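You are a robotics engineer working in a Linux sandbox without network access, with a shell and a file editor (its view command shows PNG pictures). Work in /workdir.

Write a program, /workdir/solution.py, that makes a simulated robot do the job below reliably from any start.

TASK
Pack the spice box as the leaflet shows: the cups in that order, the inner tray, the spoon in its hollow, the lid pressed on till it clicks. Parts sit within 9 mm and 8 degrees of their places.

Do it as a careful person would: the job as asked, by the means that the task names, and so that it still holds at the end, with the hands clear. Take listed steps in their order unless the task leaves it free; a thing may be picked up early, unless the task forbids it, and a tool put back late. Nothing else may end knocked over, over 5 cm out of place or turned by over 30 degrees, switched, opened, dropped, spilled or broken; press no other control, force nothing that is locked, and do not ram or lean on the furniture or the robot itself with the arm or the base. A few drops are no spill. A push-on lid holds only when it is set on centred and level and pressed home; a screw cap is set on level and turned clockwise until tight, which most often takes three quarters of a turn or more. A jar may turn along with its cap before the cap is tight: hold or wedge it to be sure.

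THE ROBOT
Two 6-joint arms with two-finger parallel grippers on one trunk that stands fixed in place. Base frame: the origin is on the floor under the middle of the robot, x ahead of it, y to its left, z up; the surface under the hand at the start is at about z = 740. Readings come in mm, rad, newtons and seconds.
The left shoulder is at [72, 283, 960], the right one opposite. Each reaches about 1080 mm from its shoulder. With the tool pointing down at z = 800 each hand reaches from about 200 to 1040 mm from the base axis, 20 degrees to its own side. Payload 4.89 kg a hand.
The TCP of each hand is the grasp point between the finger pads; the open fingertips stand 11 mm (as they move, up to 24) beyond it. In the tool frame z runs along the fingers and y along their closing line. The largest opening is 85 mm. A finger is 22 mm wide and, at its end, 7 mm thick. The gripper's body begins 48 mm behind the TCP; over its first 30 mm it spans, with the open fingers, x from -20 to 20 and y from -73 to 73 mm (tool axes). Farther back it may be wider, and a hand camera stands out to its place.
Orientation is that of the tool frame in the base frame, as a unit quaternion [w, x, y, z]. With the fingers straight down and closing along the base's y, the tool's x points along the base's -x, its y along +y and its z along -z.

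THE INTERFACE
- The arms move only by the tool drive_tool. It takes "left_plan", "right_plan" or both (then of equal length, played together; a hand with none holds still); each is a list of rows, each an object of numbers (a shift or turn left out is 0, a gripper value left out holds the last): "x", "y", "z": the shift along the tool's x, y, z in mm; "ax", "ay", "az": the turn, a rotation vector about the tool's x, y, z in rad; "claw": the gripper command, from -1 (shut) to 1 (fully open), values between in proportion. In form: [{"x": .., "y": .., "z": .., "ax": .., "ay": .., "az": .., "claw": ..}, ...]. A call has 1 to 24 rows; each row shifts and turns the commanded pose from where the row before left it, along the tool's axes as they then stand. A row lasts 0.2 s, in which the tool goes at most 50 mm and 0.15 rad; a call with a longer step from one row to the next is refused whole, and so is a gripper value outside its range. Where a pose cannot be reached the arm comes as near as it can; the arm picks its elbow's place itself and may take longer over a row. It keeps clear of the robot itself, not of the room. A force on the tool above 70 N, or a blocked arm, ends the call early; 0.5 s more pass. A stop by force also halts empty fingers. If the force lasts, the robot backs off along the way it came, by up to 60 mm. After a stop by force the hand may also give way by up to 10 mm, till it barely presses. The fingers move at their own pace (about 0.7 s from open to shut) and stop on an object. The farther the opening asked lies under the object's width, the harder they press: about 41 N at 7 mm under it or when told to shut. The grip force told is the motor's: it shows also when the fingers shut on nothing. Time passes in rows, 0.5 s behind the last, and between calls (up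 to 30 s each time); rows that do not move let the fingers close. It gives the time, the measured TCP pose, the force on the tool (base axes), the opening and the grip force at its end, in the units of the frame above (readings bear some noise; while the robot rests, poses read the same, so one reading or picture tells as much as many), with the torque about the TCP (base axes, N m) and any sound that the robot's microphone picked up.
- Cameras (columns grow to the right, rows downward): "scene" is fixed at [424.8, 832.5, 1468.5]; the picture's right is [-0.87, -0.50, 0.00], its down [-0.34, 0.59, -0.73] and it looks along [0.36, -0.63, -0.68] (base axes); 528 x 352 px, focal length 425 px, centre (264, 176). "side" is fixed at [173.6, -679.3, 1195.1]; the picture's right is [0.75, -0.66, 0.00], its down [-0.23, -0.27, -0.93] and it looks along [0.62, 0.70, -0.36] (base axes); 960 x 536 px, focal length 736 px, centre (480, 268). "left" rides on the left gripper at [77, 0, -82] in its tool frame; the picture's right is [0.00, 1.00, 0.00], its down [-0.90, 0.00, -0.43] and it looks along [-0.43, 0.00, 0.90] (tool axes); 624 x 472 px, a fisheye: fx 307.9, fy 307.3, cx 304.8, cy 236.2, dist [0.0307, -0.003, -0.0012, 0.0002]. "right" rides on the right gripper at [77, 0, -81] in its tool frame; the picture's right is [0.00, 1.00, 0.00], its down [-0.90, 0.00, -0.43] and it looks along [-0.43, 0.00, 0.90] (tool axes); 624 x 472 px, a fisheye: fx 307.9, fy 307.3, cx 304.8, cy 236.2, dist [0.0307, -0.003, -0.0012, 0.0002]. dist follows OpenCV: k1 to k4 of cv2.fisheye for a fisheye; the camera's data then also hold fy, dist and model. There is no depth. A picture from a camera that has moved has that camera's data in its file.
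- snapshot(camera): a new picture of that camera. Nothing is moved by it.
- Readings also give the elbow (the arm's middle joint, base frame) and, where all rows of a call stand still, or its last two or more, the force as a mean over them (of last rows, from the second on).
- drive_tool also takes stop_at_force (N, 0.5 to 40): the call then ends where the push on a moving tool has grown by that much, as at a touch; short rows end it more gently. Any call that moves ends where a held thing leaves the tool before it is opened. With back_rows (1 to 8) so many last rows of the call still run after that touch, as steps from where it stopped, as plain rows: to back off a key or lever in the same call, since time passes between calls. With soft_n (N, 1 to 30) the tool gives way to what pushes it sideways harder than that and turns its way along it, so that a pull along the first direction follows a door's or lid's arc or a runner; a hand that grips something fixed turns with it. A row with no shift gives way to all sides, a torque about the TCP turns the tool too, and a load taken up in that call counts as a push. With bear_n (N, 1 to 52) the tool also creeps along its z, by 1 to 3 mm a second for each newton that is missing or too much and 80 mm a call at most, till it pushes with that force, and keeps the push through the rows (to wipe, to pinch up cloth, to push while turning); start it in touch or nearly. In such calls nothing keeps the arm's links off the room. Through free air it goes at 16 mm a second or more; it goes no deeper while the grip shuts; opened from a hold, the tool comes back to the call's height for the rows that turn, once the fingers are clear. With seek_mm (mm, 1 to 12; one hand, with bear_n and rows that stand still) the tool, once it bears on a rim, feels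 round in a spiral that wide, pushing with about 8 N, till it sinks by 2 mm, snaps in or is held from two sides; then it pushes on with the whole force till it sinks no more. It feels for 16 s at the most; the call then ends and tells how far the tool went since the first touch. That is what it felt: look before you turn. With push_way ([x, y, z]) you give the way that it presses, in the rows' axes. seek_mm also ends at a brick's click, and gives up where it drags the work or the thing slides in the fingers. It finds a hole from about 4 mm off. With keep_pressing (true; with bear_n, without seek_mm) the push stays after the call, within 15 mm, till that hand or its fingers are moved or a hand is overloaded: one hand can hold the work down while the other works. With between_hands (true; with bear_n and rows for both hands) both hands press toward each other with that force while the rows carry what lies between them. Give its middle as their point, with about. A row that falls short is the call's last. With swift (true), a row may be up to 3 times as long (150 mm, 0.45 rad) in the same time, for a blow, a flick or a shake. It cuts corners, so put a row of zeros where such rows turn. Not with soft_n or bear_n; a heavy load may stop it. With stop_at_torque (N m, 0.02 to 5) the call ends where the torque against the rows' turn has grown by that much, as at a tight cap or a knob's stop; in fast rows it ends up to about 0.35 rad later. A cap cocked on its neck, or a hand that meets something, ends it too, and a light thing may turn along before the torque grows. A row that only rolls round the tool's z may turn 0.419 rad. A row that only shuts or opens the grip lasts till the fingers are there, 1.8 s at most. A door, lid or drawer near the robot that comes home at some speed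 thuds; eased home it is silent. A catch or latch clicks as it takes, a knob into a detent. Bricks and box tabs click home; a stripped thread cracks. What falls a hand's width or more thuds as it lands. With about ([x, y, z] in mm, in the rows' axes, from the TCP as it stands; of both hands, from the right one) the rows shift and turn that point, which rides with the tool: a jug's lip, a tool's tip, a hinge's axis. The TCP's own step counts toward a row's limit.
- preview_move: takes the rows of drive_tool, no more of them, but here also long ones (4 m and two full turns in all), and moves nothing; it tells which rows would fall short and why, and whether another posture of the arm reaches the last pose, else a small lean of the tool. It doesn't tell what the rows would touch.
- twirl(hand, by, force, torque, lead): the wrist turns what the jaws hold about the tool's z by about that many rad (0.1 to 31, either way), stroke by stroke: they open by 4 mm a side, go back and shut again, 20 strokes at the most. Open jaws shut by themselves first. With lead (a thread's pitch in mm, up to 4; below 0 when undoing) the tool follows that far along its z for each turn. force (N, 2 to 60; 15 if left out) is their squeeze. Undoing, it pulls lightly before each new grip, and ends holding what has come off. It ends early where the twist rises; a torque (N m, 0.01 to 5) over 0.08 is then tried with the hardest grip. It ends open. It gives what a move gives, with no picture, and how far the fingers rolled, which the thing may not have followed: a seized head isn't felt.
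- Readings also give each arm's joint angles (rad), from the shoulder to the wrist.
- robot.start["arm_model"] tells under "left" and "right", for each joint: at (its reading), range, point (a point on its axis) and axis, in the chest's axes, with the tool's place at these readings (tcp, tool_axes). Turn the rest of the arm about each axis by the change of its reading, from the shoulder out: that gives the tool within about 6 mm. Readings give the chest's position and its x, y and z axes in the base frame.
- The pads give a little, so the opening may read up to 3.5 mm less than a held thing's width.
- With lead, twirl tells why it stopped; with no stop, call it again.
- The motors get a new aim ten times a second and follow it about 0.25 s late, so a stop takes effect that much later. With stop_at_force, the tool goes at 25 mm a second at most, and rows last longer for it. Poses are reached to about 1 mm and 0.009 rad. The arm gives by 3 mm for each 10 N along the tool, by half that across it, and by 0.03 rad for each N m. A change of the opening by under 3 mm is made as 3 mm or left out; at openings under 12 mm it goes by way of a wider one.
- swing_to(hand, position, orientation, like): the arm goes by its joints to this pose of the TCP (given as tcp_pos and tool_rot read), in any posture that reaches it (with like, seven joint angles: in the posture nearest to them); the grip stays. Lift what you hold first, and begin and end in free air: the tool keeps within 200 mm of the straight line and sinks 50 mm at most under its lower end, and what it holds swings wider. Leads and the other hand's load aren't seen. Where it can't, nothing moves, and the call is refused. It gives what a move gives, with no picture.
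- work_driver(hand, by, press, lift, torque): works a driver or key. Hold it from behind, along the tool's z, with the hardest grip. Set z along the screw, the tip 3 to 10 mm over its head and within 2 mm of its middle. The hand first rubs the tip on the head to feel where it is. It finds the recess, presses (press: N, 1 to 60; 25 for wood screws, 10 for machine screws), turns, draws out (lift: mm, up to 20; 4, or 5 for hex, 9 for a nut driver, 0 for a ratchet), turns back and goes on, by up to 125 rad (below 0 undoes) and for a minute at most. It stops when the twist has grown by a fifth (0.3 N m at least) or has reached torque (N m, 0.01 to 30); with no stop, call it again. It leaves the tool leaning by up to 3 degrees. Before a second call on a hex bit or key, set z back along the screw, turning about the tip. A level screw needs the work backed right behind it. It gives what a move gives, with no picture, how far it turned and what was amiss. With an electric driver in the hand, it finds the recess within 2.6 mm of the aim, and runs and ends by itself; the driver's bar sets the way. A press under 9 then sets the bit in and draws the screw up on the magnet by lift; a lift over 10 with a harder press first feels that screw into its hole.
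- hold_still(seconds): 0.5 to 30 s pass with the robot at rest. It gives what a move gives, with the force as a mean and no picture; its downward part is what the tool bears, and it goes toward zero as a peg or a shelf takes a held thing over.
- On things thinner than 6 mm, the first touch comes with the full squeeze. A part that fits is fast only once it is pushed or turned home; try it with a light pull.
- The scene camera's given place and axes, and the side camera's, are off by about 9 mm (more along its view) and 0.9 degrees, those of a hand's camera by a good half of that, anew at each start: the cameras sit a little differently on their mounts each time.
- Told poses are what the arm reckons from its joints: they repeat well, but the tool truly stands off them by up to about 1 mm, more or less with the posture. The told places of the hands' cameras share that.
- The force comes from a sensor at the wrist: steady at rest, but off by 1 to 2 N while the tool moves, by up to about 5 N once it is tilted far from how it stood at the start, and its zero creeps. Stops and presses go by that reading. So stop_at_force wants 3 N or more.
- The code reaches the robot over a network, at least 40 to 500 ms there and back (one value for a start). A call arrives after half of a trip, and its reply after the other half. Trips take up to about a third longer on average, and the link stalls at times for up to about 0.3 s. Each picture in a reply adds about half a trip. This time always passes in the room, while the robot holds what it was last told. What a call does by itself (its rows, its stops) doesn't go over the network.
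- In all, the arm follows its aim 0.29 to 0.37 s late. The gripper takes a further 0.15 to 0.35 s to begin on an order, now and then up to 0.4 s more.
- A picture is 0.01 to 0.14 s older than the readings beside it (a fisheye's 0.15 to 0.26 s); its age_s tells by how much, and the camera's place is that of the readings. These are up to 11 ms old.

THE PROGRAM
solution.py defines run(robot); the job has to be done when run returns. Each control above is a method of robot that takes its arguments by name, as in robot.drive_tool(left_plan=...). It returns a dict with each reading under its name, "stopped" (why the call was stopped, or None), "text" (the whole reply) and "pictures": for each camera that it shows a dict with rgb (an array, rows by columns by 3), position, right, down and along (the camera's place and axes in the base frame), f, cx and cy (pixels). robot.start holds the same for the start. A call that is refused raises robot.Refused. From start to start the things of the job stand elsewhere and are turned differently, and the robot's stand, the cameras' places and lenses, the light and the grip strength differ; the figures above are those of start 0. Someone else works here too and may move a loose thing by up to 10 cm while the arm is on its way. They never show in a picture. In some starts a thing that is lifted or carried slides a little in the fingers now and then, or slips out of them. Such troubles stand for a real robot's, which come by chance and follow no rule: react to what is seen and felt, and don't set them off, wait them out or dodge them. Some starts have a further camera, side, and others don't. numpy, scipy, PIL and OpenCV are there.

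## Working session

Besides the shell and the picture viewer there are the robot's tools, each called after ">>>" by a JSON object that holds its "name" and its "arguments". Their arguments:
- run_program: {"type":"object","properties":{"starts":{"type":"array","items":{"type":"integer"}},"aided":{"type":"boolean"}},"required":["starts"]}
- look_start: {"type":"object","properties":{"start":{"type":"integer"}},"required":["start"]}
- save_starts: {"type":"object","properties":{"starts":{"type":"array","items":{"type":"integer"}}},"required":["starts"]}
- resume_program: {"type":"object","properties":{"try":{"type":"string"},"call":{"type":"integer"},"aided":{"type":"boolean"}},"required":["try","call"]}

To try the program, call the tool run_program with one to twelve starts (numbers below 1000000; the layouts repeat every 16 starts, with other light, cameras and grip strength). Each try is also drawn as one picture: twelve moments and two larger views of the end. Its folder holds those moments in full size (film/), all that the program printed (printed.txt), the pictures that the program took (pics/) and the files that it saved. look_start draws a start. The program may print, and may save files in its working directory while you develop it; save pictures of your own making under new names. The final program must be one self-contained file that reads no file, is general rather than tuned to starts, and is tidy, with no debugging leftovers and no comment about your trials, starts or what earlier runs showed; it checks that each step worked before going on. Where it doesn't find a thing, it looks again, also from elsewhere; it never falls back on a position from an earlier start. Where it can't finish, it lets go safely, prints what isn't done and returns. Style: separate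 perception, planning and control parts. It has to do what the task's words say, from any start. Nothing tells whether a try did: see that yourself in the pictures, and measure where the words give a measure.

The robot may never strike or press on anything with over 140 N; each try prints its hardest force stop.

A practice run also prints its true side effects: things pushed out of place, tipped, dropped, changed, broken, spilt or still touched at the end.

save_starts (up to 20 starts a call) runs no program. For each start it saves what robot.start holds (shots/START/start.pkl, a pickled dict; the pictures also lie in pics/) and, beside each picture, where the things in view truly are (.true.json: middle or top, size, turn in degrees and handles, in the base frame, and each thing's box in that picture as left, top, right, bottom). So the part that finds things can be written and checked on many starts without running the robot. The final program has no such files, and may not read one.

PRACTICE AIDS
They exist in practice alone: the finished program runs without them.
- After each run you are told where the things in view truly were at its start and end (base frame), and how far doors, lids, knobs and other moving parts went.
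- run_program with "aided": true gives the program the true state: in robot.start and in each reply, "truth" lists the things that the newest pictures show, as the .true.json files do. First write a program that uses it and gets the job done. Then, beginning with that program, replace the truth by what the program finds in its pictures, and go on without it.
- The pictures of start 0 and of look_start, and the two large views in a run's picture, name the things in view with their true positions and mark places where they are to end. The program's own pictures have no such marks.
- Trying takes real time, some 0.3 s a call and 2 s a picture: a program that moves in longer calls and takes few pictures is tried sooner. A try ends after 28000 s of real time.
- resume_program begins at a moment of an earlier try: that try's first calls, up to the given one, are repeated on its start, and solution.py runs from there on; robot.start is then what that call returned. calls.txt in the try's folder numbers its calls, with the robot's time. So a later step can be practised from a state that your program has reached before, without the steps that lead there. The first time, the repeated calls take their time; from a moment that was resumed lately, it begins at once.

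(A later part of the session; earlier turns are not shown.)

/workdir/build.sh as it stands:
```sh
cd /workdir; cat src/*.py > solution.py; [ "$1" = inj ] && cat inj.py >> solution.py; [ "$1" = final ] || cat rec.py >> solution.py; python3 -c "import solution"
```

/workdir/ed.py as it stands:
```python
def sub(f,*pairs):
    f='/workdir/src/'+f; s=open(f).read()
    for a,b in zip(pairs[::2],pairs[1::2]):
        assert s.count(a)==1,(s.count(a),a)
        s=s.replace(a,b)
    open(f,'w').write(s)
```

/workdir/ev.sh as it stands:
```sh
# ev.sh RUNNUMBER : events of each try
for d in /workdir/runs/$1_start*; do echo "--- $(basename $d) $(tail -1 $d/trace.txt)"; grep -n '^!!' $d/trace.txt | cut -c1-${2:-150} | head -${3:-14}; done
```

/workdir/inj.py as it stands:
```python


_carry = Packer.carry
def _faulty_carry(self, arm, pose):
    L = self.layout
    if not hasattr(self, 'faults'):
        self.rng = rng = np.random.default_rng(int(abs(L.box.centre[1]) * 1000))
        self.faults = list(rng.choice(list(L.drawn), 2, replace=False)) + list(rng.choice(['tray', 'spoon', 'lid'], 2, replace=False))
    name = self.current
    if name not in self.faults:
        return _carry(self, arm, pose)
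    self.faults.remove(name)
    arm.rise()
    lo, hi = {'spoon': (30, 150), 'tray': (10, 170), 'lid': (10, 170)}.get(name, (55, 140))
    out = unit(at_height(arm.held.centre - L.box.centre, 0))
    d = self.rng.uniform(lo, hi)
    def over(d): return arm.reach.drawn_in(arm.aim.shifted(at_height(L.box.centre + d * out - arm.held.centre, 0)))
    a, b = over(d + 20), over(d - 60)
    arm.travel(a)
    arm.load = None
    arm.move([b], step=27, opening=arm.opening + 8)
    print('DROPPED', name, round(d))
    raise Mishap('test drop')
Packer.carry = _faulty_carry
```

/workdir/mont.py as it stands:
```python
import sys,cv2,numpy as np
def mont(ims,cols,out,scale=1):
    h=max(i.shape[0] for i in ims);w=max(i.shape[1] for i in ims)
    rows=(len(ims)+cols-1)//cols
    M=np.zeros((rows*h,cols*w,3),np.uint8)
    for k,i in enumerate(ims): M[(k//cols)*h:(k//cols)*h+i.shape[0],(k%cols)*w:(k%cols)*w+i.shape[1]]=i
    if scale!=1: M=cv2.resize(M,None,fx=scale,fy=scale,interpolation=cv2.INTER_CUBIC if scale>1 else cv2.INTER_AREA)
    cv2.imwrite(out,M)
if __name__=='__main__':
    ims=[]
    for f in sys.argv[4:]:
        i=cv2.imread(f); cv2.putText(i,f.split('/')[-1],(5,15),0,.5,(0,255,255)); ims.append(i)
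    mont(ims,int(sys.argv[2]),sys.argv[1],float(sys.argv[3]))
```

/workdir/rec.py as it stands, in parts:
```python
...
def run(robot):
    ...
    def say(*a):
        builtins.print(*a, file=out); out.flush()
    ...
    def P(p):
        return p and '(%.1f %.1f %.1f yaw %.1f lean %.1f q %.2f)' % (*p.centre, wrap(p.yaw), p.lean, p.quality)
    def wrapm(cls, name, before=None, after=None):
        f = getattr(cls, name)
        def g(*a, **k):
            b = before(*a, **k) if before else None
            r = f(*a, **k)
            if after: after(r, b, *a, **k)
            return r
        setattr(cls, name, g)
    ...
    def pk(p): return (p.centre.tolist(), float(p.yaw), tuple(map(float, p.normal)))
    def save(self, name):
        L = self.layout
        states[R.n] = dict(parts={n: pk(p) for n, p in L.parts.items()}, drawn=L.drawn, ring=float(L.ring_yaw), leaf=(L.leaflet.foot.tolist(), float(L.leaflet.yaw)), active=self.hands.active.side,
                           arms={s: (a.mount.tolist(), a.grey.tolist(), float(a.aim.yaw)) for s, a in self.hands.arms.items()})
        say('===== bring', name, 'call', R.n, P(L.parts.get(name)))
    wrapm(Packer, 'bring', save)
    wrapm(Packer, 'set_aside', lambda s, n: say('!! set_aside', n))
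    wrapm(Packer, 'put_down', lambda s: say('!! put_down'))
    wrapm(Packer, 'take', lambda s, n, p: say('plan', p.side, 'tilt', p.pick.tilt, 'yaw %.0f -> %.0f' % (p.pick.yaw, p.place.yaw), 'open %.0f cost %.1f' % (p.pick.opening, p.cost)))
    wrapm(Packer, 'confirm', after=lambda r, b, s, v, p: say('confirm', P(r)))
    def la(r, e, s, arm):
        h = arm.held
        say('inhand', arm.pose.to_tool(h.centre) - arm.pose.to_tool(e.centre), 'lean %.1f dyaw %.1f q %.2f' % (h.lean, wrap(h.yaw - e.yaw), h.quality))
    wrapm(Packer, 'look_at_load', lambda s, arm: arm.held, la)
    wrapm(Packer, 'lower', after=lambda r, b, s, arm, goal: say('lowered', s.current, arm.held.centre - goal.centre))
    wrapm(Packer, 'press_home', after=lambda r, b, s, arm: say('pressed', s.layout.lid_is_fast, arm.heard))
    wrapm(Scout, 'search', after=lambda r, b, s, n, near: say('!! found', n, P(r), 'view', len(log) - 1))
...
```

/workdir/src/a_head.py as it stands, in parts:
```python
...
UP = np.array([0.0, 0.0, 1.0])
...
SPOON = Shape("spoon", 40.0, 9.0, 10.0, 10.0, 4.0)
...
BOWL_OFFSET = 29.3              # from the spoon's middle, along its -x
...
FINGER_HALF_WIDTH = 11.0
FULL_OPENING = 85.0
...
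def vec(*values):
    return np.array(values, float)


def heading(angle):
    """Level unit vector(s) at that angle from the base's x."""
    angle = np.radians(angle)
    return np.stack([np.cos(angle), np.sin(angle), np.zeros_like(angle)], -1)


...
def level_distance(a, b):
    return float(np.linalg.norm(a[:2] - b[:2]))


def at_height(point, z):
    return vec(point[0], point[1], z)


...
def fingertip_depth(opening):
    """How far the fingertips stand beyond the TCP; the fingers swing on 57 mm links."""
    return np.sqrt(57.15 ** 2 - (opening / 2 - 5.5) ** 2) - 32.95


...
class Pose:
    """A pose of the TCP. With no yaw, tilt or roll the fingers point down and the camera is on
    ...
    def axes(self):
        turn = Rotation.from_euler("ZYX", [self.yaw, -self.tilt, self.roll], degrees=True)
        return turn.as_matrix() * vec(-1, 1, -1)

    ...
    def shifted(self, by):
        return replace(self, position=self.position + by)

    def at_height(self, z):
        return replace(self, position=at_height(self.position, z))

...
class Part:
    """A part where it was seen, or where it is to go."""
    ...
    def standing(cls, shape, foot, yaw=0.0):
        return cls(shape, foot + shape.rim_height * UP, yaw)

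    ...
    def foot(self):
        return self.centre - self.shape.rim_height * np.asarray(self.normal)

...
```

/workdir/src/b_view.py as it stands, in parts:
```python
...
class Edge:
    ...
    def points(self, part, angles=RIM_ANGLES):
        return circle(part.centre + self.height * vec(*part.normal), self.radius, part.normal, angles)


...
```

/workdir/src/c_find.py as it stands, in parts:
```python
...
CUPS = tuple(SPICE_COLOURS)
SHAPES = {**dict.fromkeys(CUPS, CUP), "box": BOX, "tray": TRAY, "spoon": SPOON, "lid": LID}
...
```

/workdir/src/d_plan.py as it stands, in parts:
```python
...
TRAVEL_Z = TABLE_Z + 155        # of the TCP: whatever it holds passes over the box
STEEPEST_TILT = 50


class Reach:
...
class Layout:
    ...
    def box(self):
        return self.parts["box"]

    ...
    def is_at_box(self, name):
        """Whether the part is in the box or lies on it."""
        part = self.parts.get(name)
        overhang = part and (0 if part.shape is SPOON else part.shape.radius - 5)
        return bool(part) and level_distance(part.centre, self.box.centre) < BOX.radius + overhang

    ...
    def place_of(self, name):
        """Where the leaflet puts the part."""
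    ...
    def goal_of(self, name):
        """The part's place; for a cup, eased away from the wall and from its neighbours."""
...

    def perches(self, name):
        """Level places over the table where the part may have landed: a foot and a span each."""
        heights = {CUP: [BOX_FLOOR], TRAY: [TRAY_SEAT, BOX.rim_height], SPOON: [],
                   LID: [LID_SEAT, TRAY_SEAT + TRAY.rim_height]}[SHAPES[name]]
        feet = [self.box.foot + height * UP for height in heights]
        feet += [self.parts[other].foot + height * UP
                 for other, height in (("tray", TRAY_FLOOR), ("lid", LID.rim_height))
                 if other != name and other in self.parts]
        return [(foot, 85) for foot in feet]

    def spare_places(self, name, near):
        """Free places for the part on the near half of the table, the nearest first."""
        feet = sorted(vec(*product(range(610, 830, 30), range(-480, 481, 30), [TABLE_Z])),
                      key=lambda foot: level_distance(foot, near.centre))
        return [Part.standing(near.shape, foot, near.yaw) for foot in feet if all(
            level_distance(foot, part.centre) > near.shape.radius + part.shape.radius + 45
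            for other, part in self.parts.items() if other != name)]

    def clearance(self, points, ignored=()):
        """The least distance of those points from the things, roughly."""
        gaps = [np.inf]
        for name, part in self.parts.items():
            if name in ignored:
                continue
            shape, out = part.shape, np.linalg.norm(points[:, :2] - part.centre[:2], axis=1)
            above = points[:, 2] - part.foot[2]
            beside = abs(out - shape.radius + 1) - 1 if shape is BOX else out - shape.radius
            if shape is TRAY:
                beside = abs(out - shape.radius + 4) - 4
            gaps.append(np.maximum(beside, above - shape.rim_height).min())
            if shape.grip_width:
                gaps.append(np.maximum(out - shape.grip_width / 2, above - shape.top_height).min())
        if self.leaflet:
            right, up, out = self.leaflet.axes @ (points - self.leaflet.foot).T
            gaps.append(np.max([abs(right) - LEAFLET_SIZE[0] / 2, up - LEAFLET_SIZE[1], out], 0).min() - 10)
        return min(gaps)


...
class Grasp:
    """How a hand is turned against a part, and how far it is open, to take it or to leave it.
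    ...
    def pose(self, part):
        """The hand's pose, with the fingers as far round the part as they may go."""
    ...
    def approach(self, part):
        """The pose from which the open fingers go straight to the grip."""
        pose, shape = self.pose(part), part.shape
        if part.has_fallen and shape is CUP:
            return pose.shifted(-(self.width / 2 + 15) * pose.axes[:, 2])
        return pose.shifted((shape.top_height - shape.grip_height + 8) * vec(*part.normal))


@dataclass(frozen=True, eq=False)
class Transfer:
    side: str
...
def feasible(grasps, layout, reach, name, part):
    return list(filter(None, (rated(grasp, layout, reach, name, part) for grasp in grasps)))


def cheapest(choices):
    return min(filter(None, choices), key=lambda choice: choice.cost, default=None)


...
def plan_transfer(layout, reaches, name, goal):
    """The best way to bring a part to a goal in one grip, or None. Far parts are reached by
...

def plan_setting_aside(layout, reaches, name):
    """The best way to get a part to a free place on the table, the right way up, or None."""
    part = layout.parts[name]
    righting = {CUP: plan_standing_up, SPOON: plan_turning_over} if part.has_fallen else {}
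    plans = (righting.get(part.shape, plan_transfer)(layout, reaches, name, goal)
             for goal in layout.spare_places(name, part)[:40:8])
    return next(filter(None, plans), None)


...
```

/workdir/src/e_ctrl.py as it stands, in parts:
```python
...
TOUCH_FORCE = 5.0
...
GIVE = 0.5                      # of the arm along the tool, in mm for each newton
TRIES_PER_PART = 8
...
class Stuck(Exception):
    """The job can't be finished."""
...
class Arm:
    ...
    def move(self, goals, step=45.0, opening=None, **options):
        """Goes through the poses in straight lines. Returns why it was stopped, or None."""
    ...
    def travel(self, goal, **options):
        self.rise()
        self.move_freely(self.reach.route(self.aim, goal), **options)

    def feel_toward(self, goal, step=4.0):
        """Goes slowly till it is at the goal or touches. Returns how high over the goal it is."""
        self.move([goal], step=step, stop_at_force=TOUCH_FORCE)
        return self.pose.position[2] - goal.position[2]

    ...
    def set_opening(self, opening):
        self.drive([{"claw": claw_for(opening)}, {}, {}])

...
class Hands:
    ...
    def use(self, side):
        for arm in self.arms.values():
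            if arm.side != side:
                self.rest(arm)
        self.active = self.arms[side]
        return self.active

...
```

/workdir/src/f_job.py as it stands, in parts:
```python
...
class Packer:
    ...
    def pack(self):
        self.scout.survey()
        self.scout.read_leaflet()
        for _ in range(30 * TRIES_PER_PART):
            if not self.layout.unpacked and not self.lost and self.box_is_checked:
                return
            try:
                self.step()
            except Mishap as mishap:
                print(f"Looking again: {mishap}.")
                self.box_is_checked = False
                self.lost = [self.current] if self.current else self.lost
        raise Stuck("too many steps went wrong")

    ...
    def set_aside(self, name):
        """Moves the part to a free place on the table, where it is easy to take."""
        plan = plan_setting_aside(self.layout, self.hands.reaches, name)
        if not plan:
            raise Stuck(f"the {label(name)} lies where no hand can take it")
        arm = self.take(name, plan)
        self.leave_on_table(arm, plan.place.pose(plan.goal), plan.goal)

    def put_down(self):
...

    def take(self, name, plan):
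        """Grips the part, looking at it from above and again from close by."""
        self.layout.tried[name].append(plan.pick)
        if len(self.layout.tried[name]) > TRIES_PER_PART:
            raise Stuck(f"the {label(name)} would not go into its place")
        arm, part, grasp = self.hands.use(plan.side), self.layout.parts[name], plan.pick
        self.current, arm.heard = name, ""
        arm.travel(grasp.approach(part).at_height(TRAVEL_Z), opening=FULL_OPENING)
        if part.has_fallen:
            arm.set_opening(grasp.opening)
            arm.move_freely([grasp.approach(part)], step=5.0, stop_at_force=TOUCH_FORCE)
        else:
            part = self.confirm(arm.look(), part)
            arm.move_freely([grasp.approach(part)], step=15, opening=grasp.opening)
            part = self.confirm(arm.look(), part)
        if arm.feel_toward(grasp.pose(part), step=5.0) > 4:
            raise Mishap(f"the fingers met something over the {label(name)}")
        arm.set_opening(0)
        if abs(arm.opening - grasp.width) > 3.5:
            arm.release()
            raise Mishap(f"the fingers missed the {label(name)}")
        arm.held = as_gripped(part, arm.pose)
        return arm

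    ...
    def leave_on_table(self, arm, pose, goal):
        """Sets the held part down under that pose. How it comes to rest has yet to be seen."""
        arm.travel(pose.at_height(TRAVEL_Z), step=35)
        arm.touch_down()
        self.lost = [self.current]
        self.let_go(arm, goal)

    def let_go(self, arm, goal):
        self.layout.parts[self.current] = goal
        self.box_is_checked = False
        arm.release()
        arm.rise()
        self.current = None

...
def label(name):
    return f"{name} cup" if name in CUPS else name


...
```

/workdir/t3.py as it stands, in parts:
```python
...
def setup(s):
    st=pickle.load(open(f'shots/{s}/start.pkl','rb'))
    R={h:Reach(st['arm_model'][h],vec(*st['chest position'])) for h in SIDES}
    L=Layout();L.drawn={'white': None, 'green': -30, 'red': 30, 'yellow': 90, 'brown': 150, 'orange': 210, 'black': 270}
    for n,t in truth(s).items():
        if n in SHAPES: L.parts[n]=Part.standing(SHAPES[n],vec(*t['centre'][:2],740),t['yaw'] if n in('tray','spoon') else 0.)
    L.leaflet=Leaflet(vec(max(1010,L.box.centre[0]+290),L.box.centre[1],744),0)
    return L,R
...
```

```bash
cd /workdir && cp -r src src_v3 && python3 - <<'EOF'
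from ed import sub
sub('d_plan.py',
'''    def perches(self, name):''',
'''    def neighbours(self, name):
        """The loose parts that stand within a hand's breadth of that one, the nearest first."""
        part = self.parts[name]
        gaps = {other: level_distance(each.middle, part.middle) - each.shape.radius - part.shape.radius
                for other, each in self.parts.items() if other not in (name, "box")}
        return [other for other in sorted(gaps, key=gaps.get) if gaps[other] < ELBOW_ROOM]

    def perches(self, name):''',
'''part.shape.radius + 45
''','''part.shape.radius + ELBOW_ROOM
''',
'''STEEPEST_TILT = 50
''','''STEEPEST_TILT = 50
ELBOW_ROOM = 45                 # between two parts, for the fingers to get at each from all sides
''',
'''            shape, out = part.shape, np.linalg.norm(points[:, :2] - part.centre[:2], axis=1)
            above = points[:, 2] - part.foot[2]
''','''            shape, above = part.shape, (points - part.foot) @ part.normal
            out = np.linalg.norm(np.cross(points - part.foot, part.normal), axis=1)
            if part.has_fallen:
                above = np.maximum(above, shape.rim_height - above)
''',
'''def plan_setting_aside(''',
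'''def plan_dragging(layout, reaches, name):
    """The best way for shut fingertips to bear on the spoon and draw it away from a wall."""
    spoon, length = layout.parts[name], 30 if layout.is_at_box(name) else 70
    end = max(spoon.centre + length * heading(np.arange(0, 360, 15)),
              key=lambda end: layout.clearance(np.linspace(spoon.centre, end, 5)[1:], [name]))
    goal = replace(spoon, centre=end)
    touches = [Grasp(yaw, tilt, 0, 0) for yaw, tilt in product(range(-240, 241, 15), range(-50, 31, 10))]
    return cheapest(
        Transfer(side, touch, touch, goal, touch.cost) for side, reach in reaches.items()
        for touch in feasible(feasible(touches, layout, reach, name, spoon), layout, reach, name, goal))


def plan_setting_aside(''')
sub('f_job.py',
'''        """Moves the part to a free place on the table, where it is easy to take."""
        plan = plan_setting_aside(self.layout, self.hands.reaches, name)
        if not plan:
            raise Stuck(f"the {label(name)} lies where no hand can take it")
        arm = self.take(name, plan)
        self.leave_on_table(arm, plan.place.pose(plan.goal), plan.goal)
''','''        """Moves the part to a free place on the table. If it is hemmed in, makes room instead."""
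        layout, reaches = self.layout, self.hands.reaches
        for moved in [name] + (layout.neighbours(name) if name in CUPS else []):
            plan = plan_setting_aside(layout, reaches, moved)
            if plan:
                self.leave_on_table(self.take(moved, plan), plan.place.pose(plan.goal), plan.goal)
                self.lost = list(dict.fromkeys([moved, name]))
                return
        plan = name == "spoon" and plan_dragging(layout, reaches, name)
        if not plan:
            raise Stuck(f"the {label(name)} lies where no hand can take it")
        self.drag(name, plan)
''',
'''    def take(self, name, plan):
        """Grips the part, looking at it from above and again from close by."""
        self.layout.tried[name].append(plan.pick)
        if len(self.layout.tried[name]) > TRIES_PER_PART:
            raise Stuck(f"the {label(name)} would not go into its place")
        arm, part, grasp = self.hands.use(plan.side), self.layout.parts[name], plan.pick
        self.current, arm.heard = name, ""
        arm.travel(grasp.approach(part).at_height(TRAVEL_Z), opening=FULL_OPENING)
''','''    def go_over(self, name, plan):
        """Begins a try at the part: brings the planned hand over it."""
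        self.layout.tried[name].append(plan.pick)
        if len(self.layout.tried[name]) > TRIES_PER_PART:
            raise Stuck(f"the {label(name)} would not go into its place")
        arm = self.hands.use(plan.side)
        self.current, arm.heard = name, ""
        arm.travel(plan.pick.approach(self.layout.parts[name]).at_height(TRAVEL_Z), opening=FULL_OPENING)
        return arm

    def drag(self, name, plan):
        """Bears on the part with shut fingertips and draws it to the plan's goal."""
        arm, part = self.go_over(name, plan), self.layout.parts[name]
        arm.set_opening(0)
        arm.feel_toward(plan.pick.pose(part))
        bearing_on = arm.aim.shifted(-GIVE * TOUCH_FORCE * UP)
        arm.move([bearing_on, bearing_on.shifted(plan.goal.centre - part.centre)], step=5.0,
                 stop_at_force=4 * TOUCH_FORCE)
        self.lost = [name]
        self.let_go(arm, plan.goal)

    def take(self, name, plan):
        """Grips the part, looking at it from above and again from close by."""
        arm, part, grasp = self.go_over(name, plan), self.layout.parts[name], plan.pick
''')
EOF
python3 - <<'EOF'
import re
s=open('/workdir/rec.py').read()
s=s.replace("    wrapm(Packer, 'put_down',","    wrapm(Packer, 'drag', lambda s, n, p: say('!! drag', p.side, p.pick, P(p.goal)))\n    wrapm(Packer, 'put_down',")
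s=s.replace("say('plan', p.side, 'tilt', p.pick.tilt,","say('plan', n, p.side, 'tilt', p.pick.tilt, p.place.tilt,")
open('/workdir/rec.py','w').write(s)
s=open('/workdir/inj.py').read()
s=s.replace("list(rng.choice(list(L.drawn), 2, replace=False)) + list(rng.choice(['tray', 'spoon', 'lid'], 2, replace=False))","list(rng.choice(list(L.drawn), 3, replace=False)) + ['spoon', 'spoon']")
s=s.replace("'spoon': (30, 150)","'spoon': (50, 140)").replace("(55, 140)","(60, 115)")
open('/workdir/inj.py','w').write(s)
EOF
cat > t13.py <<'EOF'
from dev import *
from t3 import setup
for k,(lay,n,parts) in pickle.load(open('hard.pkl','rb')).items():
    L,R=setup(lay); L.parts={m:Part(SHAPES[m],c,y,N,has_fallen=f) for m,(c,y,N,f) in parts.items()}
    for step in range(4):
        t0=time.time()
        for m in [n]+L.neighbours(n):
            p=plan_setting_aside(L,R,m)
            if p: break
        print(k,n,p and (m,p.pick),'%.0fs'%(time.time()-t0),flush=True)
        if not p or m==n: break
        L.parts[m]=p.goal
L,R=setup(102%16)
for m in (*CUPS,'tray'): L.parts[m]=L.place_of(m)
for c,y in (((761,140,740),135),((681+72,79,740+58.5),90)):
    L.parts['spoon']=Part.standing(SPOON,vec(*c),y)
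    p=plan_dragging(L,R,'spoon'); print(plan_setting_aside(L,R,'spoon'),p and (p.side,p.pick,p.goal.centre))
EOF
bash build.sh inj; OMP_NUM_THREADS=1 python3 t13.py
```

```text
0 red ('white', Grasp(yaw=100.0, tilt=0, width=14.0, opening=21.0, cost=np.float64(1.9601214610484927))) 30s
0 red ('green', Grasp(yaw=-110.0, tilt=0, width=14.0, opening=21.0, cost=np.float64(2.525979715292703))) 32s
0 red ('red', Grasp(yaw=130.0, tilt=-110, width=54.6, opening=65.6, cost=np.float64(16.687704755988882))) 6s
10 orange None 20s
16 orange ('white', Grasp(yaw=-30.0, tilt=0, width=14.0, opening=21.0, cost=np.float64(1.3760981786179858))) 30s
16 orange ('orange', Grasp(yaw=10.0, tilt=-70, width=14.0, opening=25.0, cost=np.float64(9.531561102816486))) 6s
25 green ('white', Grasp(yaw=30.0, tilt=0, width=14.0, opening=21.0, cost=np.float64(0.7430467436019592))) 27s
25 green ('green', Grasp(yaw=120.0, tilt=70, width=14.0, opening=25.0, cost=np.float64(12.455197709344072))) 7s
36 brown ('white', Grasp(yaw=10.0, tilt=0, width=14.0, opening=21.0, cost=np.float64(1.543528751063436))) 39s
36 brown ('brown', Grasp(yaw=-110.0, tilt=130, width=54.6, opening=65.6, cost=np.float64(18.44982701830814))) 8s
51 black ('white', Grasp(yaw=0.0, tilt=0, width=14.0, opening=21.0, cost=np.float64(1.667310005989477))) 30s
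51 black ('black', Grasp(yaw=-30.0, tilt=-80, width=14.0, opening=25.0, cost=np.float64(10.53036140101299))) 6s
None None
None None
```

```bash
cd /workdir && python3 - <<'EOF'
from ed import sub
sub('d_plan.py',
'''@dataclass(frozen=True, eq=False)
class Transfer:''',
'''class Touch(Grasp):
    """How a hand is turned to bear on the spoon's bowl with shut fingertips."""

    def pose(self, part):
        height = 3 + FINGER_HALF_WIDTH * abs(np.sin(np.radians(self.tilt)))
        pose = Pose(part.foot + height * UP - BOWL_OFFSET * heading(part.yaw), self.yaw, self.tilt)
        return pose.shifted(-fingertip_depth(0) * pose.axes[:, 2])


@dataclass(frozen=True, eq=False)
class Transfer:''',
"touches = [Grasp(yaw","touches = [Touch(yaw",
'The best way for shut fingertips to bear on the spoon and draw it away from a wall.','The best way to draw the spoon away from a wall that leaves no room for a finger.')
EOF
sed -i 's/^for k,(lay,n,parts) in pickle.load(open(.hard.pkl.,.rb.)).items():/for k,(lay,n,parts) in []:/' t13.py; bash build.sh inj; OMP_NUM_THREADS=1 python3 t13.py
```

```text
None ('left', Touch(yaw=-165, tilt=10, width=0, opening=0, cost=np.float64(23.914515530485797)), array([821.62, 175.  , 749.  ]))
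None None
```

```bash
cd /workdir && cat > t13.py <<'EOF'
from dev import *
from t3 import setup
L,R=setup(102%16)
print(L.box.centre)
for m in (*CUPS,'tray'): L.parts[m]=L.place_of(m)
for r,z in ((20,58.5),(62,58.5),(66,58.5),(70,58.5),(99,0),(130,0),(150,0)):
  for a in (0,80,180):
    L.parts['spoon']=Part.standing(SPOON,L.box.foot+r*heading(a)+z*UP,a+90)
    q=plan_transfer(L,R,'spoon',L.goal_of('spoon')) or plan_setting_aside(L,R,'spoon')
    p=plan_dragging(L,R,'spoon'); print(r,a,q and (q.pick.yaw,q.pick.tilt),p and (p.side,p.pick.yaw,p.pick.tilt,level_distance(p.goal.centre,L.box.centre)),flush=True)
EOF
OMP_NUM_THREADS=1 python3 t13.py
```

```text
[680.   79.  812.2]
20 0 None ('right', 90, 0, 46.352218257855284)
20 80 None ('left', -15, 0, 49.817359460479736)
20 180 None ('left', -45, 0, 46.352218257855284)
62 0 None ('left', -15, 0, 68.87670143089025)
62 80 None ('right', 60, 0, 35.331904147334335)
62 180 None ('right', 150, 0, 32.0)
66 0 None ('right', 150, -40, 65.0467261389381)
66 80 None ('left', -120, -30, 39.176743377772006)
66 180 None ('left', -30, -40, 36.0)
70 0 None ('right', 150, -50, 68.65100152633906)
70 80 None ('left', -120, -50, 43.04986634937655)
70 180 None ('left', 0, -50, 40.0)
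99 0 None None
99 80 None ('left', 60, -40, 168.8438880017621)
99 180 None ('right', 165, -40, 169.0)
130 0 (50.0, -25) ('left', -180, -10, 200.0)
130 80 (130.0, -25) ('left', -105, 0, 199.8267837535043)
130 180 (-130.0, -25) ('left', -15, 0, 200.0)
150 0 (50.0, 0) ('left', -165, -10, 220.0)
150 80 (130.0, 0) ('left', 30, 0, 219.81830829102162)
150 180 (-130.0, 0) ('left', -15, 0, 220.0)
```

```bash
cd /workdir && python3 - <<'EOF'
from ed import sub
sub('d_plan.py',"end, 5)[1:], [name]))","end, 5)[1:], [name, *CUPS]))")
EOF
bash build.sh inj
```

```text
(no output)
```

>>> {"name": "run_program", "arguments": {"starts": [102,106,107,108,109,110], "aided": true}}

```text
start 102: the program ran to its end; ended at 997 s after 448 calls; force stops 0; side effects: none; picture: runs/017_start102/film.png
truly, at the start (base frame, mm): round spice box middle [680.0, 79.0, 776.0], turned -8.0 degrees; white salt cup middle [921.0, -284.0, 764.0], turned -143.0 degrees; yellow turmeric cup middle [862.0, 341.0, 764.0], turned -108.0 degrees; red chilli powder cup middle [927.0, -13.0, 764.0], turned -141.0 degrees; green fennel seed cup middle [733.0, -379.0, 764.0], turned -127.0 degrees; black mustard seed cup middle [907.0, 254.0, 764.0], turned 4.0 degrees; orange sambar powder cup middle [865.0, 87.0, 764.0], turned -39.0 degrees; brown cumin cup middle [930.0, -152.0, 764.0], turned -80.0 degrees; inner tray middle [686.0, 328.0, 749.0], turned -62.0 degrees; spice spoon middle [970.0, 270.0, 745.0], turned 100.0 degrees; spice box lid middle [710.0, -187.0, 759.0], turned -90.0 degrees
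truly, at the end (base frame, mm): round spice box middle [680.0, 79.0, 776.0], turned -8.0 degrees; white salt cup middle [680.0, 79.0, 768.0], turned -143.0 degrees; yellow turmeric cup middle [738.0, 78.0, 768.0], turned 98.0 degrees; red chilli powder cup middle [710.0, 28.0, 768.0], turned -135.0 degrees; green fennel seed cup middle [651.0, 27.0, 768.0], turned -126.0 degrees; black mustard seed cup middle [621.0, 79.0, 768.0], turned -43.0 degrees; orange sambar powder cup middle [650.0, 130.0, 768.0], turned -38.0 degrees; brown cumin cup middle [707.0, 131.0, 768.0], turned -70.0 degrees; inner tray middle [680.0, 80.0, 805.0], turned -89.0 degrees; spice spoon middle [634.0, 81.0, 804.0], turned -90.0 degrees; spice box lid middle [680.0, 79.0, 820.0], turned -90.0 degrees

start 106: the program ran to its end; ended at 976 s after 418 calls; force stops 0; side effects: none; picture: runs/017_start106/film.png
truly, at the start (base frame, mm): round spice box middle [746.0, 1.0, 776.0], turned 85.0 degrees; white salt cup middle [1040.0, -297.0, 764.0], turned -26.0 degrees; yellow turmeric cup middle [754.0, 552.0, 764.0], turned 80.0 degrees; red chilli powder cup middle [897.0, 62.0, 764.0], turned -9.0 degrees; green fennel seed cup middle [901.0, -409.0, 764.0], turned 109.0 degrees; black mustard seed cup middle [826.0, 366.0, 764.0], turned -176.0 degrees; orange sambar powder cup middle [889.0, 241.0, 764.0], turned -145.0 degrees; brown cumin cup middle [932.0, -264.0, 764.0], turned -123.0 degrees; inner tray middle [592.0, 305.0, 749.0], turned 65.0 degrees; spice spoon middle [1012.0, 338.0, 745.0], turned 27.0 degrees; spice box lid middle [718.0, -234.0, 759.0], turned -101.0 degrees
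truly, at the end (base frame, mm): round spice box middle [746.0, 2.0, 776.0], turned 85.0 degrees; white salt cup middle [745.0, 1.0, 768.0], turned -14.0 degrees; yellow turmeric cup middle [806.0, 1.0, 768.0], turned 80.0 degrees; red chilli powder cup middle [777.0, -51.0, 768.0], turned -44.0 degrees; green fennel seed cup middle [716.0, -50.0, 768.0], turned 138.0 degrees; black mustard seed cup middle [687.0, 2.0, 768.0], turned -176.0 degrees; orange sambar powder cup middle [718.0, 51.0, 768.0], turned -146.0 degrees; brown cumin cup middle [774.0, 52.0, 768.0], turned -118.0 degrees; inner tray middle [746.0, 1.0, 805.0], turned -89.0 degrees; spice spoon middle [741.0, 30.0, 804.0], turned -112.0 degrees; spice box lid middle [718.0, -234.0, 759.0], turned -101.0 degrees

start 107: the program ran to its end; ended at 815 s after 366 calls; force stops 0; side effects: none; picture: runs/017_start107/film.png
truly, at the start (base frame, mm): round spice box middle [727.0, 132.0, 776.0], turned 84.0 degrees; white salt cup middle [884.0, -208.0, 764.0], turned -162.0 degrees; yellow turmeric cup middle [765.0, 317.0, 764.0], turned -92.0 degrees; red chilli powder cup middle [837.0, -111.0, 764.0], turned 152.0 degrees; green fennel seed cup middle [994.0, -244.0, 764.0], turned -90.0 degrees; black mustard seed cup middle [924.0, 581.0, 764.0], turned -139.0 degrees; orange sambar powder cup middle [960.0, 244.0, 764.0], turned -177.0 degrees; brown cumin cup middle [951.0, -15.0, 764.0], turned -13.0 degrees; inner tray middle [717.0, 461.0, 749.0], turned 3.0 degrees; spice spoon middle [926.0, 383.0, 745.0], turned -113.0 degrees; spice box lid middle [634.0, -211.0, 759.0], turned 157.0 degrees
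truly, at the end (base frame, mm): round spice box middle [727.0, 132.0, 776.0], turned 84.0 degrees; white salt cup middle [727.0, 132.0, 768.0], turned 92.0 degrees; yellow turmeric cup middle [786.0, 132.0, 768.0], turned -162.0 degrees; red chilli powder cup middle [758.0, 81.0, 768.0], turned -126.0 degrees; green fennel seed cup middle [698.0, 81.0, 768.0], turned -179.0 degrees; black mustard seed cup middle [669.0, 133.0, 768.0], turned -149.0 degrees; orange sambar powder cup middle [698.0, 183.0, 768.0], turned -67.0 degrees; brown cumin cup middle [757.0, 182.0, 768.0], turned 7.0 degrees; inner tray middle [728.0, 132.0, 805.0], turned -90.0 degrees; spice spoon middle [779.0, 188.0, 814.0], turned 158.0 degrees; spice box lid middle [634.0, -211.0, 759.0], turned 157.0 degrees

start 108: the program ran to its end; ended at 813 s after 391 calls; force stops 0; side effects: none; picture: runs/017_start108/film.png
truly, at the start (base frame, mm): round spice box middle [660.0, -142.0, 776.0], turned 139.0 degrees; white salt cup middle [903.0, -485.0, 764.0], turned -129.0 degrees; yellow turmeric cup middle [766.0, 309.0, 764.0], turned -120.0 degrees; red chilli powder cup middle [948.0, -189.0, 764.0], turned 42.0 degrees; green fennel seed cup middle [967.0, -303.0, 764.0], turned -47.0 degrees; black mustard seed cup middle [868.0, 224.0, 764.0], turned -58.0 degrees; orange sambar powder cup middle [998.0, -40.0, 764.0], turned -6.0 degrees; brown cumin cup middle [864.0, -41.0, 764.0], turned 99.0 degrees; inner tray middle [621.0, 130.0, 749.0], turned 87.0 degrees; spice spoon middle [803.0, 64.0, 745.0], turned -30.0 degrees; spice box lid middle [658.0, -399.0, 759.0], turned -88.0 degrees
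truly, at the end (base frame, mm): round spice box middle [661.0, -143.0, 776.0], turned 139.0 degrees; white salt cup middle [662.0, -143.0, 768.0], turned -127.0 degrees; yellow turmeric cup middle [721.0, -143.0, 768.0], turned -123.0 degrees; red chilli powder cup middle [691.0, -194.0, 768.0], turned 103.0 degrees; green fennel seed cup middle [631.0, -193.0, 768.0], turned -66.0 degrees; black mustard seed cup middle [603.0, -142.0, 768.0], turned -59.0 degrees; orange sambar powder cup middle [634.0, -90.0, 768.0], turned 53.0 degrees; brown cumin cup middle [693.0, -92.0, 768.0], turned 92.0 degrees; inner tray middle [661.0, -143.0, 805.0], turned -91.0 degrees; spice spoon middle [672.0, -71.0, 811.0], turned -84.0 degrees; spice box lid middle [658.0, -399.0, 759.0], turned -88.0 degrees

start 109: the program ran to its end; ended at 918 s after 437 calls; force stops 0; side effects: none; picture: runs/017_start109/film.png
truly, at the start (base frame, mm): round spice box middle [712.0, 180.0, 776.0], turned -179.0 degrees; white salt cup middle [914.0, 39.0, 764.0], turned 89.0 degrees; yellow turmeric cup middle [875.0, 125.0, 764.0], turned 146.0 degrees; red chilli powder cup middle [926.0, 297.0, 764.0], turned -74.0 degrees; green fennel seed cup middle [1079.0, -205.0, 764.0], turned -145.0 degrees; black mustard seed cup middle [880.0, 212.0, 764.0], turned 7.0 degrees; orange sambar powder cup middle [975.0, 454.0, 764.0], turned -137.0 degrees; brown cumin cup middle [843.0, -55.0, 764.0], turned 161.0 degrees; inner tray middle [752.0, 388.0, 749.0], turned -93.0 degrees; spice spoon middle [931.0, 579.0, 745.0], turned -165.0 degrees; spice box lid middle [663.0, -75.0, 759.0], turned -87.0 degrees
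truly, at the end (base frame, mm): round spice box middle [712.0, 180.0, 776.0], turned -179.0 degrees; white salt cup middle [712.0, 180.0, 768.0], turned 87.0 degrees; yellow turmeric cup middle [772.0, 179.0, 768.0], turned 147.0 degrees; red chilli powder cup middle [743.0, 130.0, 768.0], turned -85.0 degrees; green fennel seed cup middle [683.0, 128.0, 768.0], turned 124.0 degrees; black mustard seed cup middle [654.0, 181.0, 768.0], turned 7.0 degrees; orange sambar powder cup middle [684.0, 230.0, 768.0], turned -148.0 degrees; brown cumin cup middle [742.0, 232.0, 768.0], turned -107.0 degrees; inner tray middle [712.0, 179.0, 805.0], turned -90.0 degrees; spice spoon middle [665.0, 175.0, 805.0], turned -91.0 degrees; spice box lid middle [712.0, 180.0, 820.0], turned -88.0 degrees

start 110: the program ran to its end; ended at 1004 s after 452 calls; force stops 0; side effects: none; picture: runs/017_start110/film.png
truly, at the start (base frame, mm): round spice box middle [674.0, 66.0, 776.0], turned -101.0 degrees; white salt cup middle [748.0, -372.0, 764.0], turned -176.0 degrees; yellow turmeric cup middle [952.0, 318.0, 764.0], turned -149.0 degrees; red chilli powder cup middle [837.0, -116.0, 764.0], turned -127.0 degrees; green fennel seed cup middle [917.0, -230.0, 764.0], turned -100.0 degrees; black mustard seed cup middle [920.0, 195.0, 764.0], turned 66.0 degrees; orange sambar powder cup middle [931.0, -27.0, 764.0], turned -161.0 degrees; brown cumin cup middle [1035.0, -317.0, 764.0], turned 42.0 degrees; inner tray middle [629.0, 291.0, 749.0], turned -89.0 degrees; spice spoon middle [930.0, 501.0, 745.0], turned 55.0 degrees; spice box lid middle [669.0, -191.0, 759.0], turned -97.0 degrees
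truly, at the end (base frame, mm): round spice box middle [673.0, 66.0, 776.0], turned -101.0 degrees; white salt cup middle [674.0, 67.0, 768.0], turned -166.0 degrees; yellow turmeric cup middle [733.0, 66.0, 768.0], turned -150.0 degrees; red chilli powder cup middle [702.0, 15.0, 768.0], turned -32.0 degrees; green fennel seed cup middle [644.0, 16.0, 768.0], turned -145.0 degrees; black mustard seed cup middle [615.0, 66.0, 768.0], turned 65.0 degrees; orange sambar powder cup middle [645.0, 117.0, 768.0], turned -92.0 degrees; brown cumin cup middle [704.0, 117.0, 768.0], turned 72.0 degrees; inner tray middle [674.0, 66.0, 805.0], turned -90.0 degrees; spice spoon middle [693.0, 281.0, 745.0], turned 141.0 degrees; spice box lid middle [669.0, -191.0, 759.0], turned -97.0 degrees
```

```bash
cd /workdir && bash ev.sh 017 110 60 | grep -v 'test drop\|heard thud' | sed 's/!! //; s/Looking again/LA/; s/ yaw 0.0//'
```

```text
--- 017_start102 cpu 181.916890875
131:DROPPED red 108
148:found red (803.6 47.0 769.1 lean 90.5 q 0.52) view 42
149:set_aside red
160:LA: the part slipped out of the fingers.
165:found red (838.3 1.4 775.0 lean 0.0 q 1.00) view 44
210:DROPPED yellow 98
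227:found yellow (754.2 190.6 769.0 lean 91.3 q 0.62) view 60
228:set_aside yellow
246:found yellow (819.2 180.6 775.0 lean 0.0 q 1.00) view 62
347:DROPPED black 74
364:found black (723.8 104.9 809.4 lean 82.5 q 0.53) view 90
365:set_aside black
373:LA: the part slipped out of the fingers.
389:found black (720.7 104.1 820.3 lean 46.0 q 0.64) view 97
390:set_aside black
406:found black (821.9 179.9 775.0 lean 0.0 q 1.00) view 99
478:DROPPED spoon 103
484:found spoon (866.9 90.9 749.0 yaw 71.0 lean 0.0 q 0.77) view 116
485:set_aside spoon
504:found spoon (789.8 241.5 749.0 yaw 144.0 lean 0.0 q 0.97) view 118
522:DROPPED spoon 55
529:found spoon (697.5 103.0 808.6 yaw -165.0 lean 0.0 q 0.87) view 123
534:set_aside spoon
535:drag left Touch(yaw=-105, tilt=-50, width=0, opening=0, cost=45.88115127842913) (697.5 133.0 808.6 yaw 
546:found spoon (697.3 130.6 808.6 yaw -166.0 lean 0.0 q 0.91) view 126
617:The spice box is packed and its lid has clicked.
--- 017_start106 cpu 144.658881026
112:DROPPED green 84
129:found green (788.8 -120.3 769.3 lean 88.6 q 0.54) view 37
130:set_aside green
148:found green (790.1 -390.6 775.0 lean 0.0 q 1.00) view 39
193:DROPPED red 69
199:found red (804.4 20.0 778.3 lean 0.0 q 1.00) view 50
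203:missing ['white'] view 51
215:found white (739.4 2.6 778.3 lean 0.0 q 1.16) view 56
313:DROPPED brown 60
330:found brown (766.2 -26.1 822.6 lean 22.2 q 0.74) view 83
331:set_aside brown
350:found brown (666.6 150.5 775.0 lean 0.0 q 1.00) view 85
479:DROPPED spoon 82
485:found spoon (860.7 160.4 749.0 yaw 155.0 lean 0.0 q 0.87) view 114
486:set_aside spoon
505:found spoon (769.9 206.6 749.0 yaw 86.0 lean 0.0 q 0.82) view 116
506:set_aside spoon
525:found spoon (717.2 223.7 749.0 yaw 167.0 lean 0.0 q 1.00) view 118
526:set_aside spoon
545:found spoon (667.3 242.4 749.0 yaw -160.0 lean 0.0 q 1.15) view 120
562:DROPPED spoon 65
568:found spoon (740.7 29.4 807.5 yaw -114.0 lean 0.0 q 0.75) view 125
573:set_aside spoon
574:Not finished: the spoon lies where no hand can take it. Not done: spoon, lid.
--- 017_start107 cpu 149.505238192
75:DROPPED white 111
92:found white (824.1 -42.7 767.3 lean 91.8 q 0.66) view 29
93:set_aside white
110:found white (726.2 -59.0 775.0 lean 0.0 q 1.16) view 31
181:DROPPED red 99
198:found red (779.7 13.3 768.5 lean 91.1 q 0.65) view 53
199:set_aside red
218:found red (789.5 -30.4 775.0 lean 0.0 q 1.00) view 55
263:DROPPED yellow 99
280:found yellow (762.6 258.5 766.7 lean 91.1 q 0.61) view 71
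281:set_aside yellow
298:found yellow (788.3 300.1 775.0 lean 0.0 q 1.00) view 73
454:DROPPED spoon 80
471:found spoon (780.2 184.1 807.5 yaw -112.0 lean 0.0 q 1.07) view 113
489:DROPPED spoon 61
497:found spoon (782.2 186.7 807.5 yaw 157.0 lean 0.0 q 1.11) view 119
502:set_aside spoon
503:Not finished: the spoon lies where no hand can take it. Not done: spoon, lid.
--- 017_start108 cpu 104.580240528
102:DROPPED green 91
108:found green (903.6 -311.6 775.0 lean 0.0 q 1.00) view 30
152:DROPPED red 88
158:found red (711.9 -142.2 778.3 lean 0.0 q 1.00) view 41
162:missing ['white'] view 42
167:found white (649.9 -139.0 778.3 lean 0.0 q 1.18) view 44
169:set_aside red
189:found red (820.0 -210.3 775.0 lean 0.0 q 1.00) view 48
261:DROPPED yellow 84
278:found yellow (682.9 -55.3 846.7 lean 0.9 q 1.00) view 70
423:missing ['tray'] view 101
428:found tray (659.9 -142.4 814.4 yaw -73.0 lean 0.0 q 1.00) view 103
429:set_aside tray
449:found tray (609.7 90.5 758.4 yaw -68.0 lean 0.0 q 1.00) view 107
464:LA: the part slipped out of the fingers.
470:found tray (610.7 91.2 758.4 yaw -67.0 lean 0.0 q 1.00) view 112
516:DROPPED spoon 128
522:found spoon (744.6 -16.3 749.0 yaw -43.0 lean 0.0 q 0.98) view 123
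539:DROPPED spoon 82
556:found spoon (674.5 -61.9 807.5 yaw -89.0 lean 0.0 q 0.95) view 133
561:set_aside spoon
562:Not finished: the spoon lies where no hand can take it. Not done: spoon, lid.
--- 017_start109 cpu 161.719703129
137:DROPPED red 112
154:found red (752.0 203.7 785.9 lean 56.9 q 0.61) view 42
155:set_aside red
172:found red (611.4 479.6 775.0 lean 0.0 q 1.00) view 44
243:DROPPED brown 89
260:found brown (772.3 64.8 768.8 lean 90.0 q 0.55) view 66
261:set_aside brown
280:found brown (821.5 30.5 775.0 lean 0.0 q 1.00) view 68
325:DROPPED orange 68
342:found orange (766.1 212.5 821.0 lean 24.9 q 0.66) view 84
343:set_aside orange
360:found orange (818.9 29.8 775.0 lean 0.0 q 1.00) view 86
459:DROPPED spoon 100
465:found spoon (700.8 305.3 749.0 yaw -158.0 lean 0.0 q 1.06) view 109
482:DROPPED spoon 50
488:found spoon (697.7 212.3 807.5 yaw -116.0 lean 0.0 q 0.92) view 114
499:LA: the spoon is not where it was seen.
505:found spoon (697.9 212.4 807.5 yaw -116.0 lean 0.0 q 0.97) view 119
516:LA: the spoon is not where it was seen.
522:found spoon (697.8 212.2 807.5 yaw -116.0 lean 0.0 q 0.96) view 124
533:LA: the spoon is not where it was seen.
539:found spoon (697.6 212.4 808.8 yaw -116.0 lean 0.0 q 0.99) view 129
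611:The spice box is packed and its lid has clicked.
--- 017_start110 cpu 111.576678103
73:LA: the part slipped out of the fingers.
79:found white (746.8 -372.0 775.0 lean 0.0 q 1.13) view 24
94:LA: the part slipped out of the fingers.
99:found white (744.1 -367.0 775.0 lean 0.0 q 0.94) view 29
142:LA: the part slipped out of the fingers.
147:found green (870.8 -160.6 775.0 lean 0.0 q 1.00) view 40
191:DROPPED red 110
208:found red (774.1 -30.1 767.7 lean 91.2 q 0.60) view 56
209:set_aside red
228:found red (789.9 -59.9 775.0 lean 0.0 q 1.00) view 58
358:LA: the part slipped out of the fingers.
363:found black (858.6 179.0 775.0 lean 0.0 q 1.00) view 88
434:DROPPED spoon 130
440:found spoon (704.4 209.8 749.0 yaw -99.0 lean 0.0 q 0.91) view 105
441:set_aside spoon
459:found spoon (728.4 240.0 749.0 yaw -179.0 lean 0.0 q 0.79) view 107
460:set_aside spoon
479:found spoon (689.7 243.7 749.0 yaw -150.0 lean 0.0 q 0.71) view 109
480:set_aside spoon
491:LA: the part slipped out of the fingers.
496:found spoon (683.6 262.0 749.0 yaw -36.0 lean 0.0 q 0.96) view 111
500:missing ['tray'] view 112
505:found tray (673.4 66.5 814.4 yaw -66.0 lean 0.0 q 1.00) view 114
506:set_aside tray
526:found tray (818.8 390.6 758.4 yaw -66.0 lean 0.0 q 1.00) view 118
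570:DROPPED spoon 80
576:found spoon (739.3 188.1 749.0 yaw -71.0 lean 0.0 q 0.87) view 129
577:set_aside spoon
595:found spoon (728.7 240.4 749.0 yaw -179.0 lean 0.0 q 0.83) view 131
596:set_aside spoon
615:found spoon (693.7 279.0 749.0 yaw 110.0 lean 0.0 q 0.94) view 133
616:set_aside spoon
627:LA: the part slipped out of the fingers.
632:found spoon (690.7 283.0 749.0 yaw 140.0 lean 0.0 q 0.98) view 135
633:set_aside spoon
635:Not finished: the spoon would not go into its place. Not done: spoon, lid.
```

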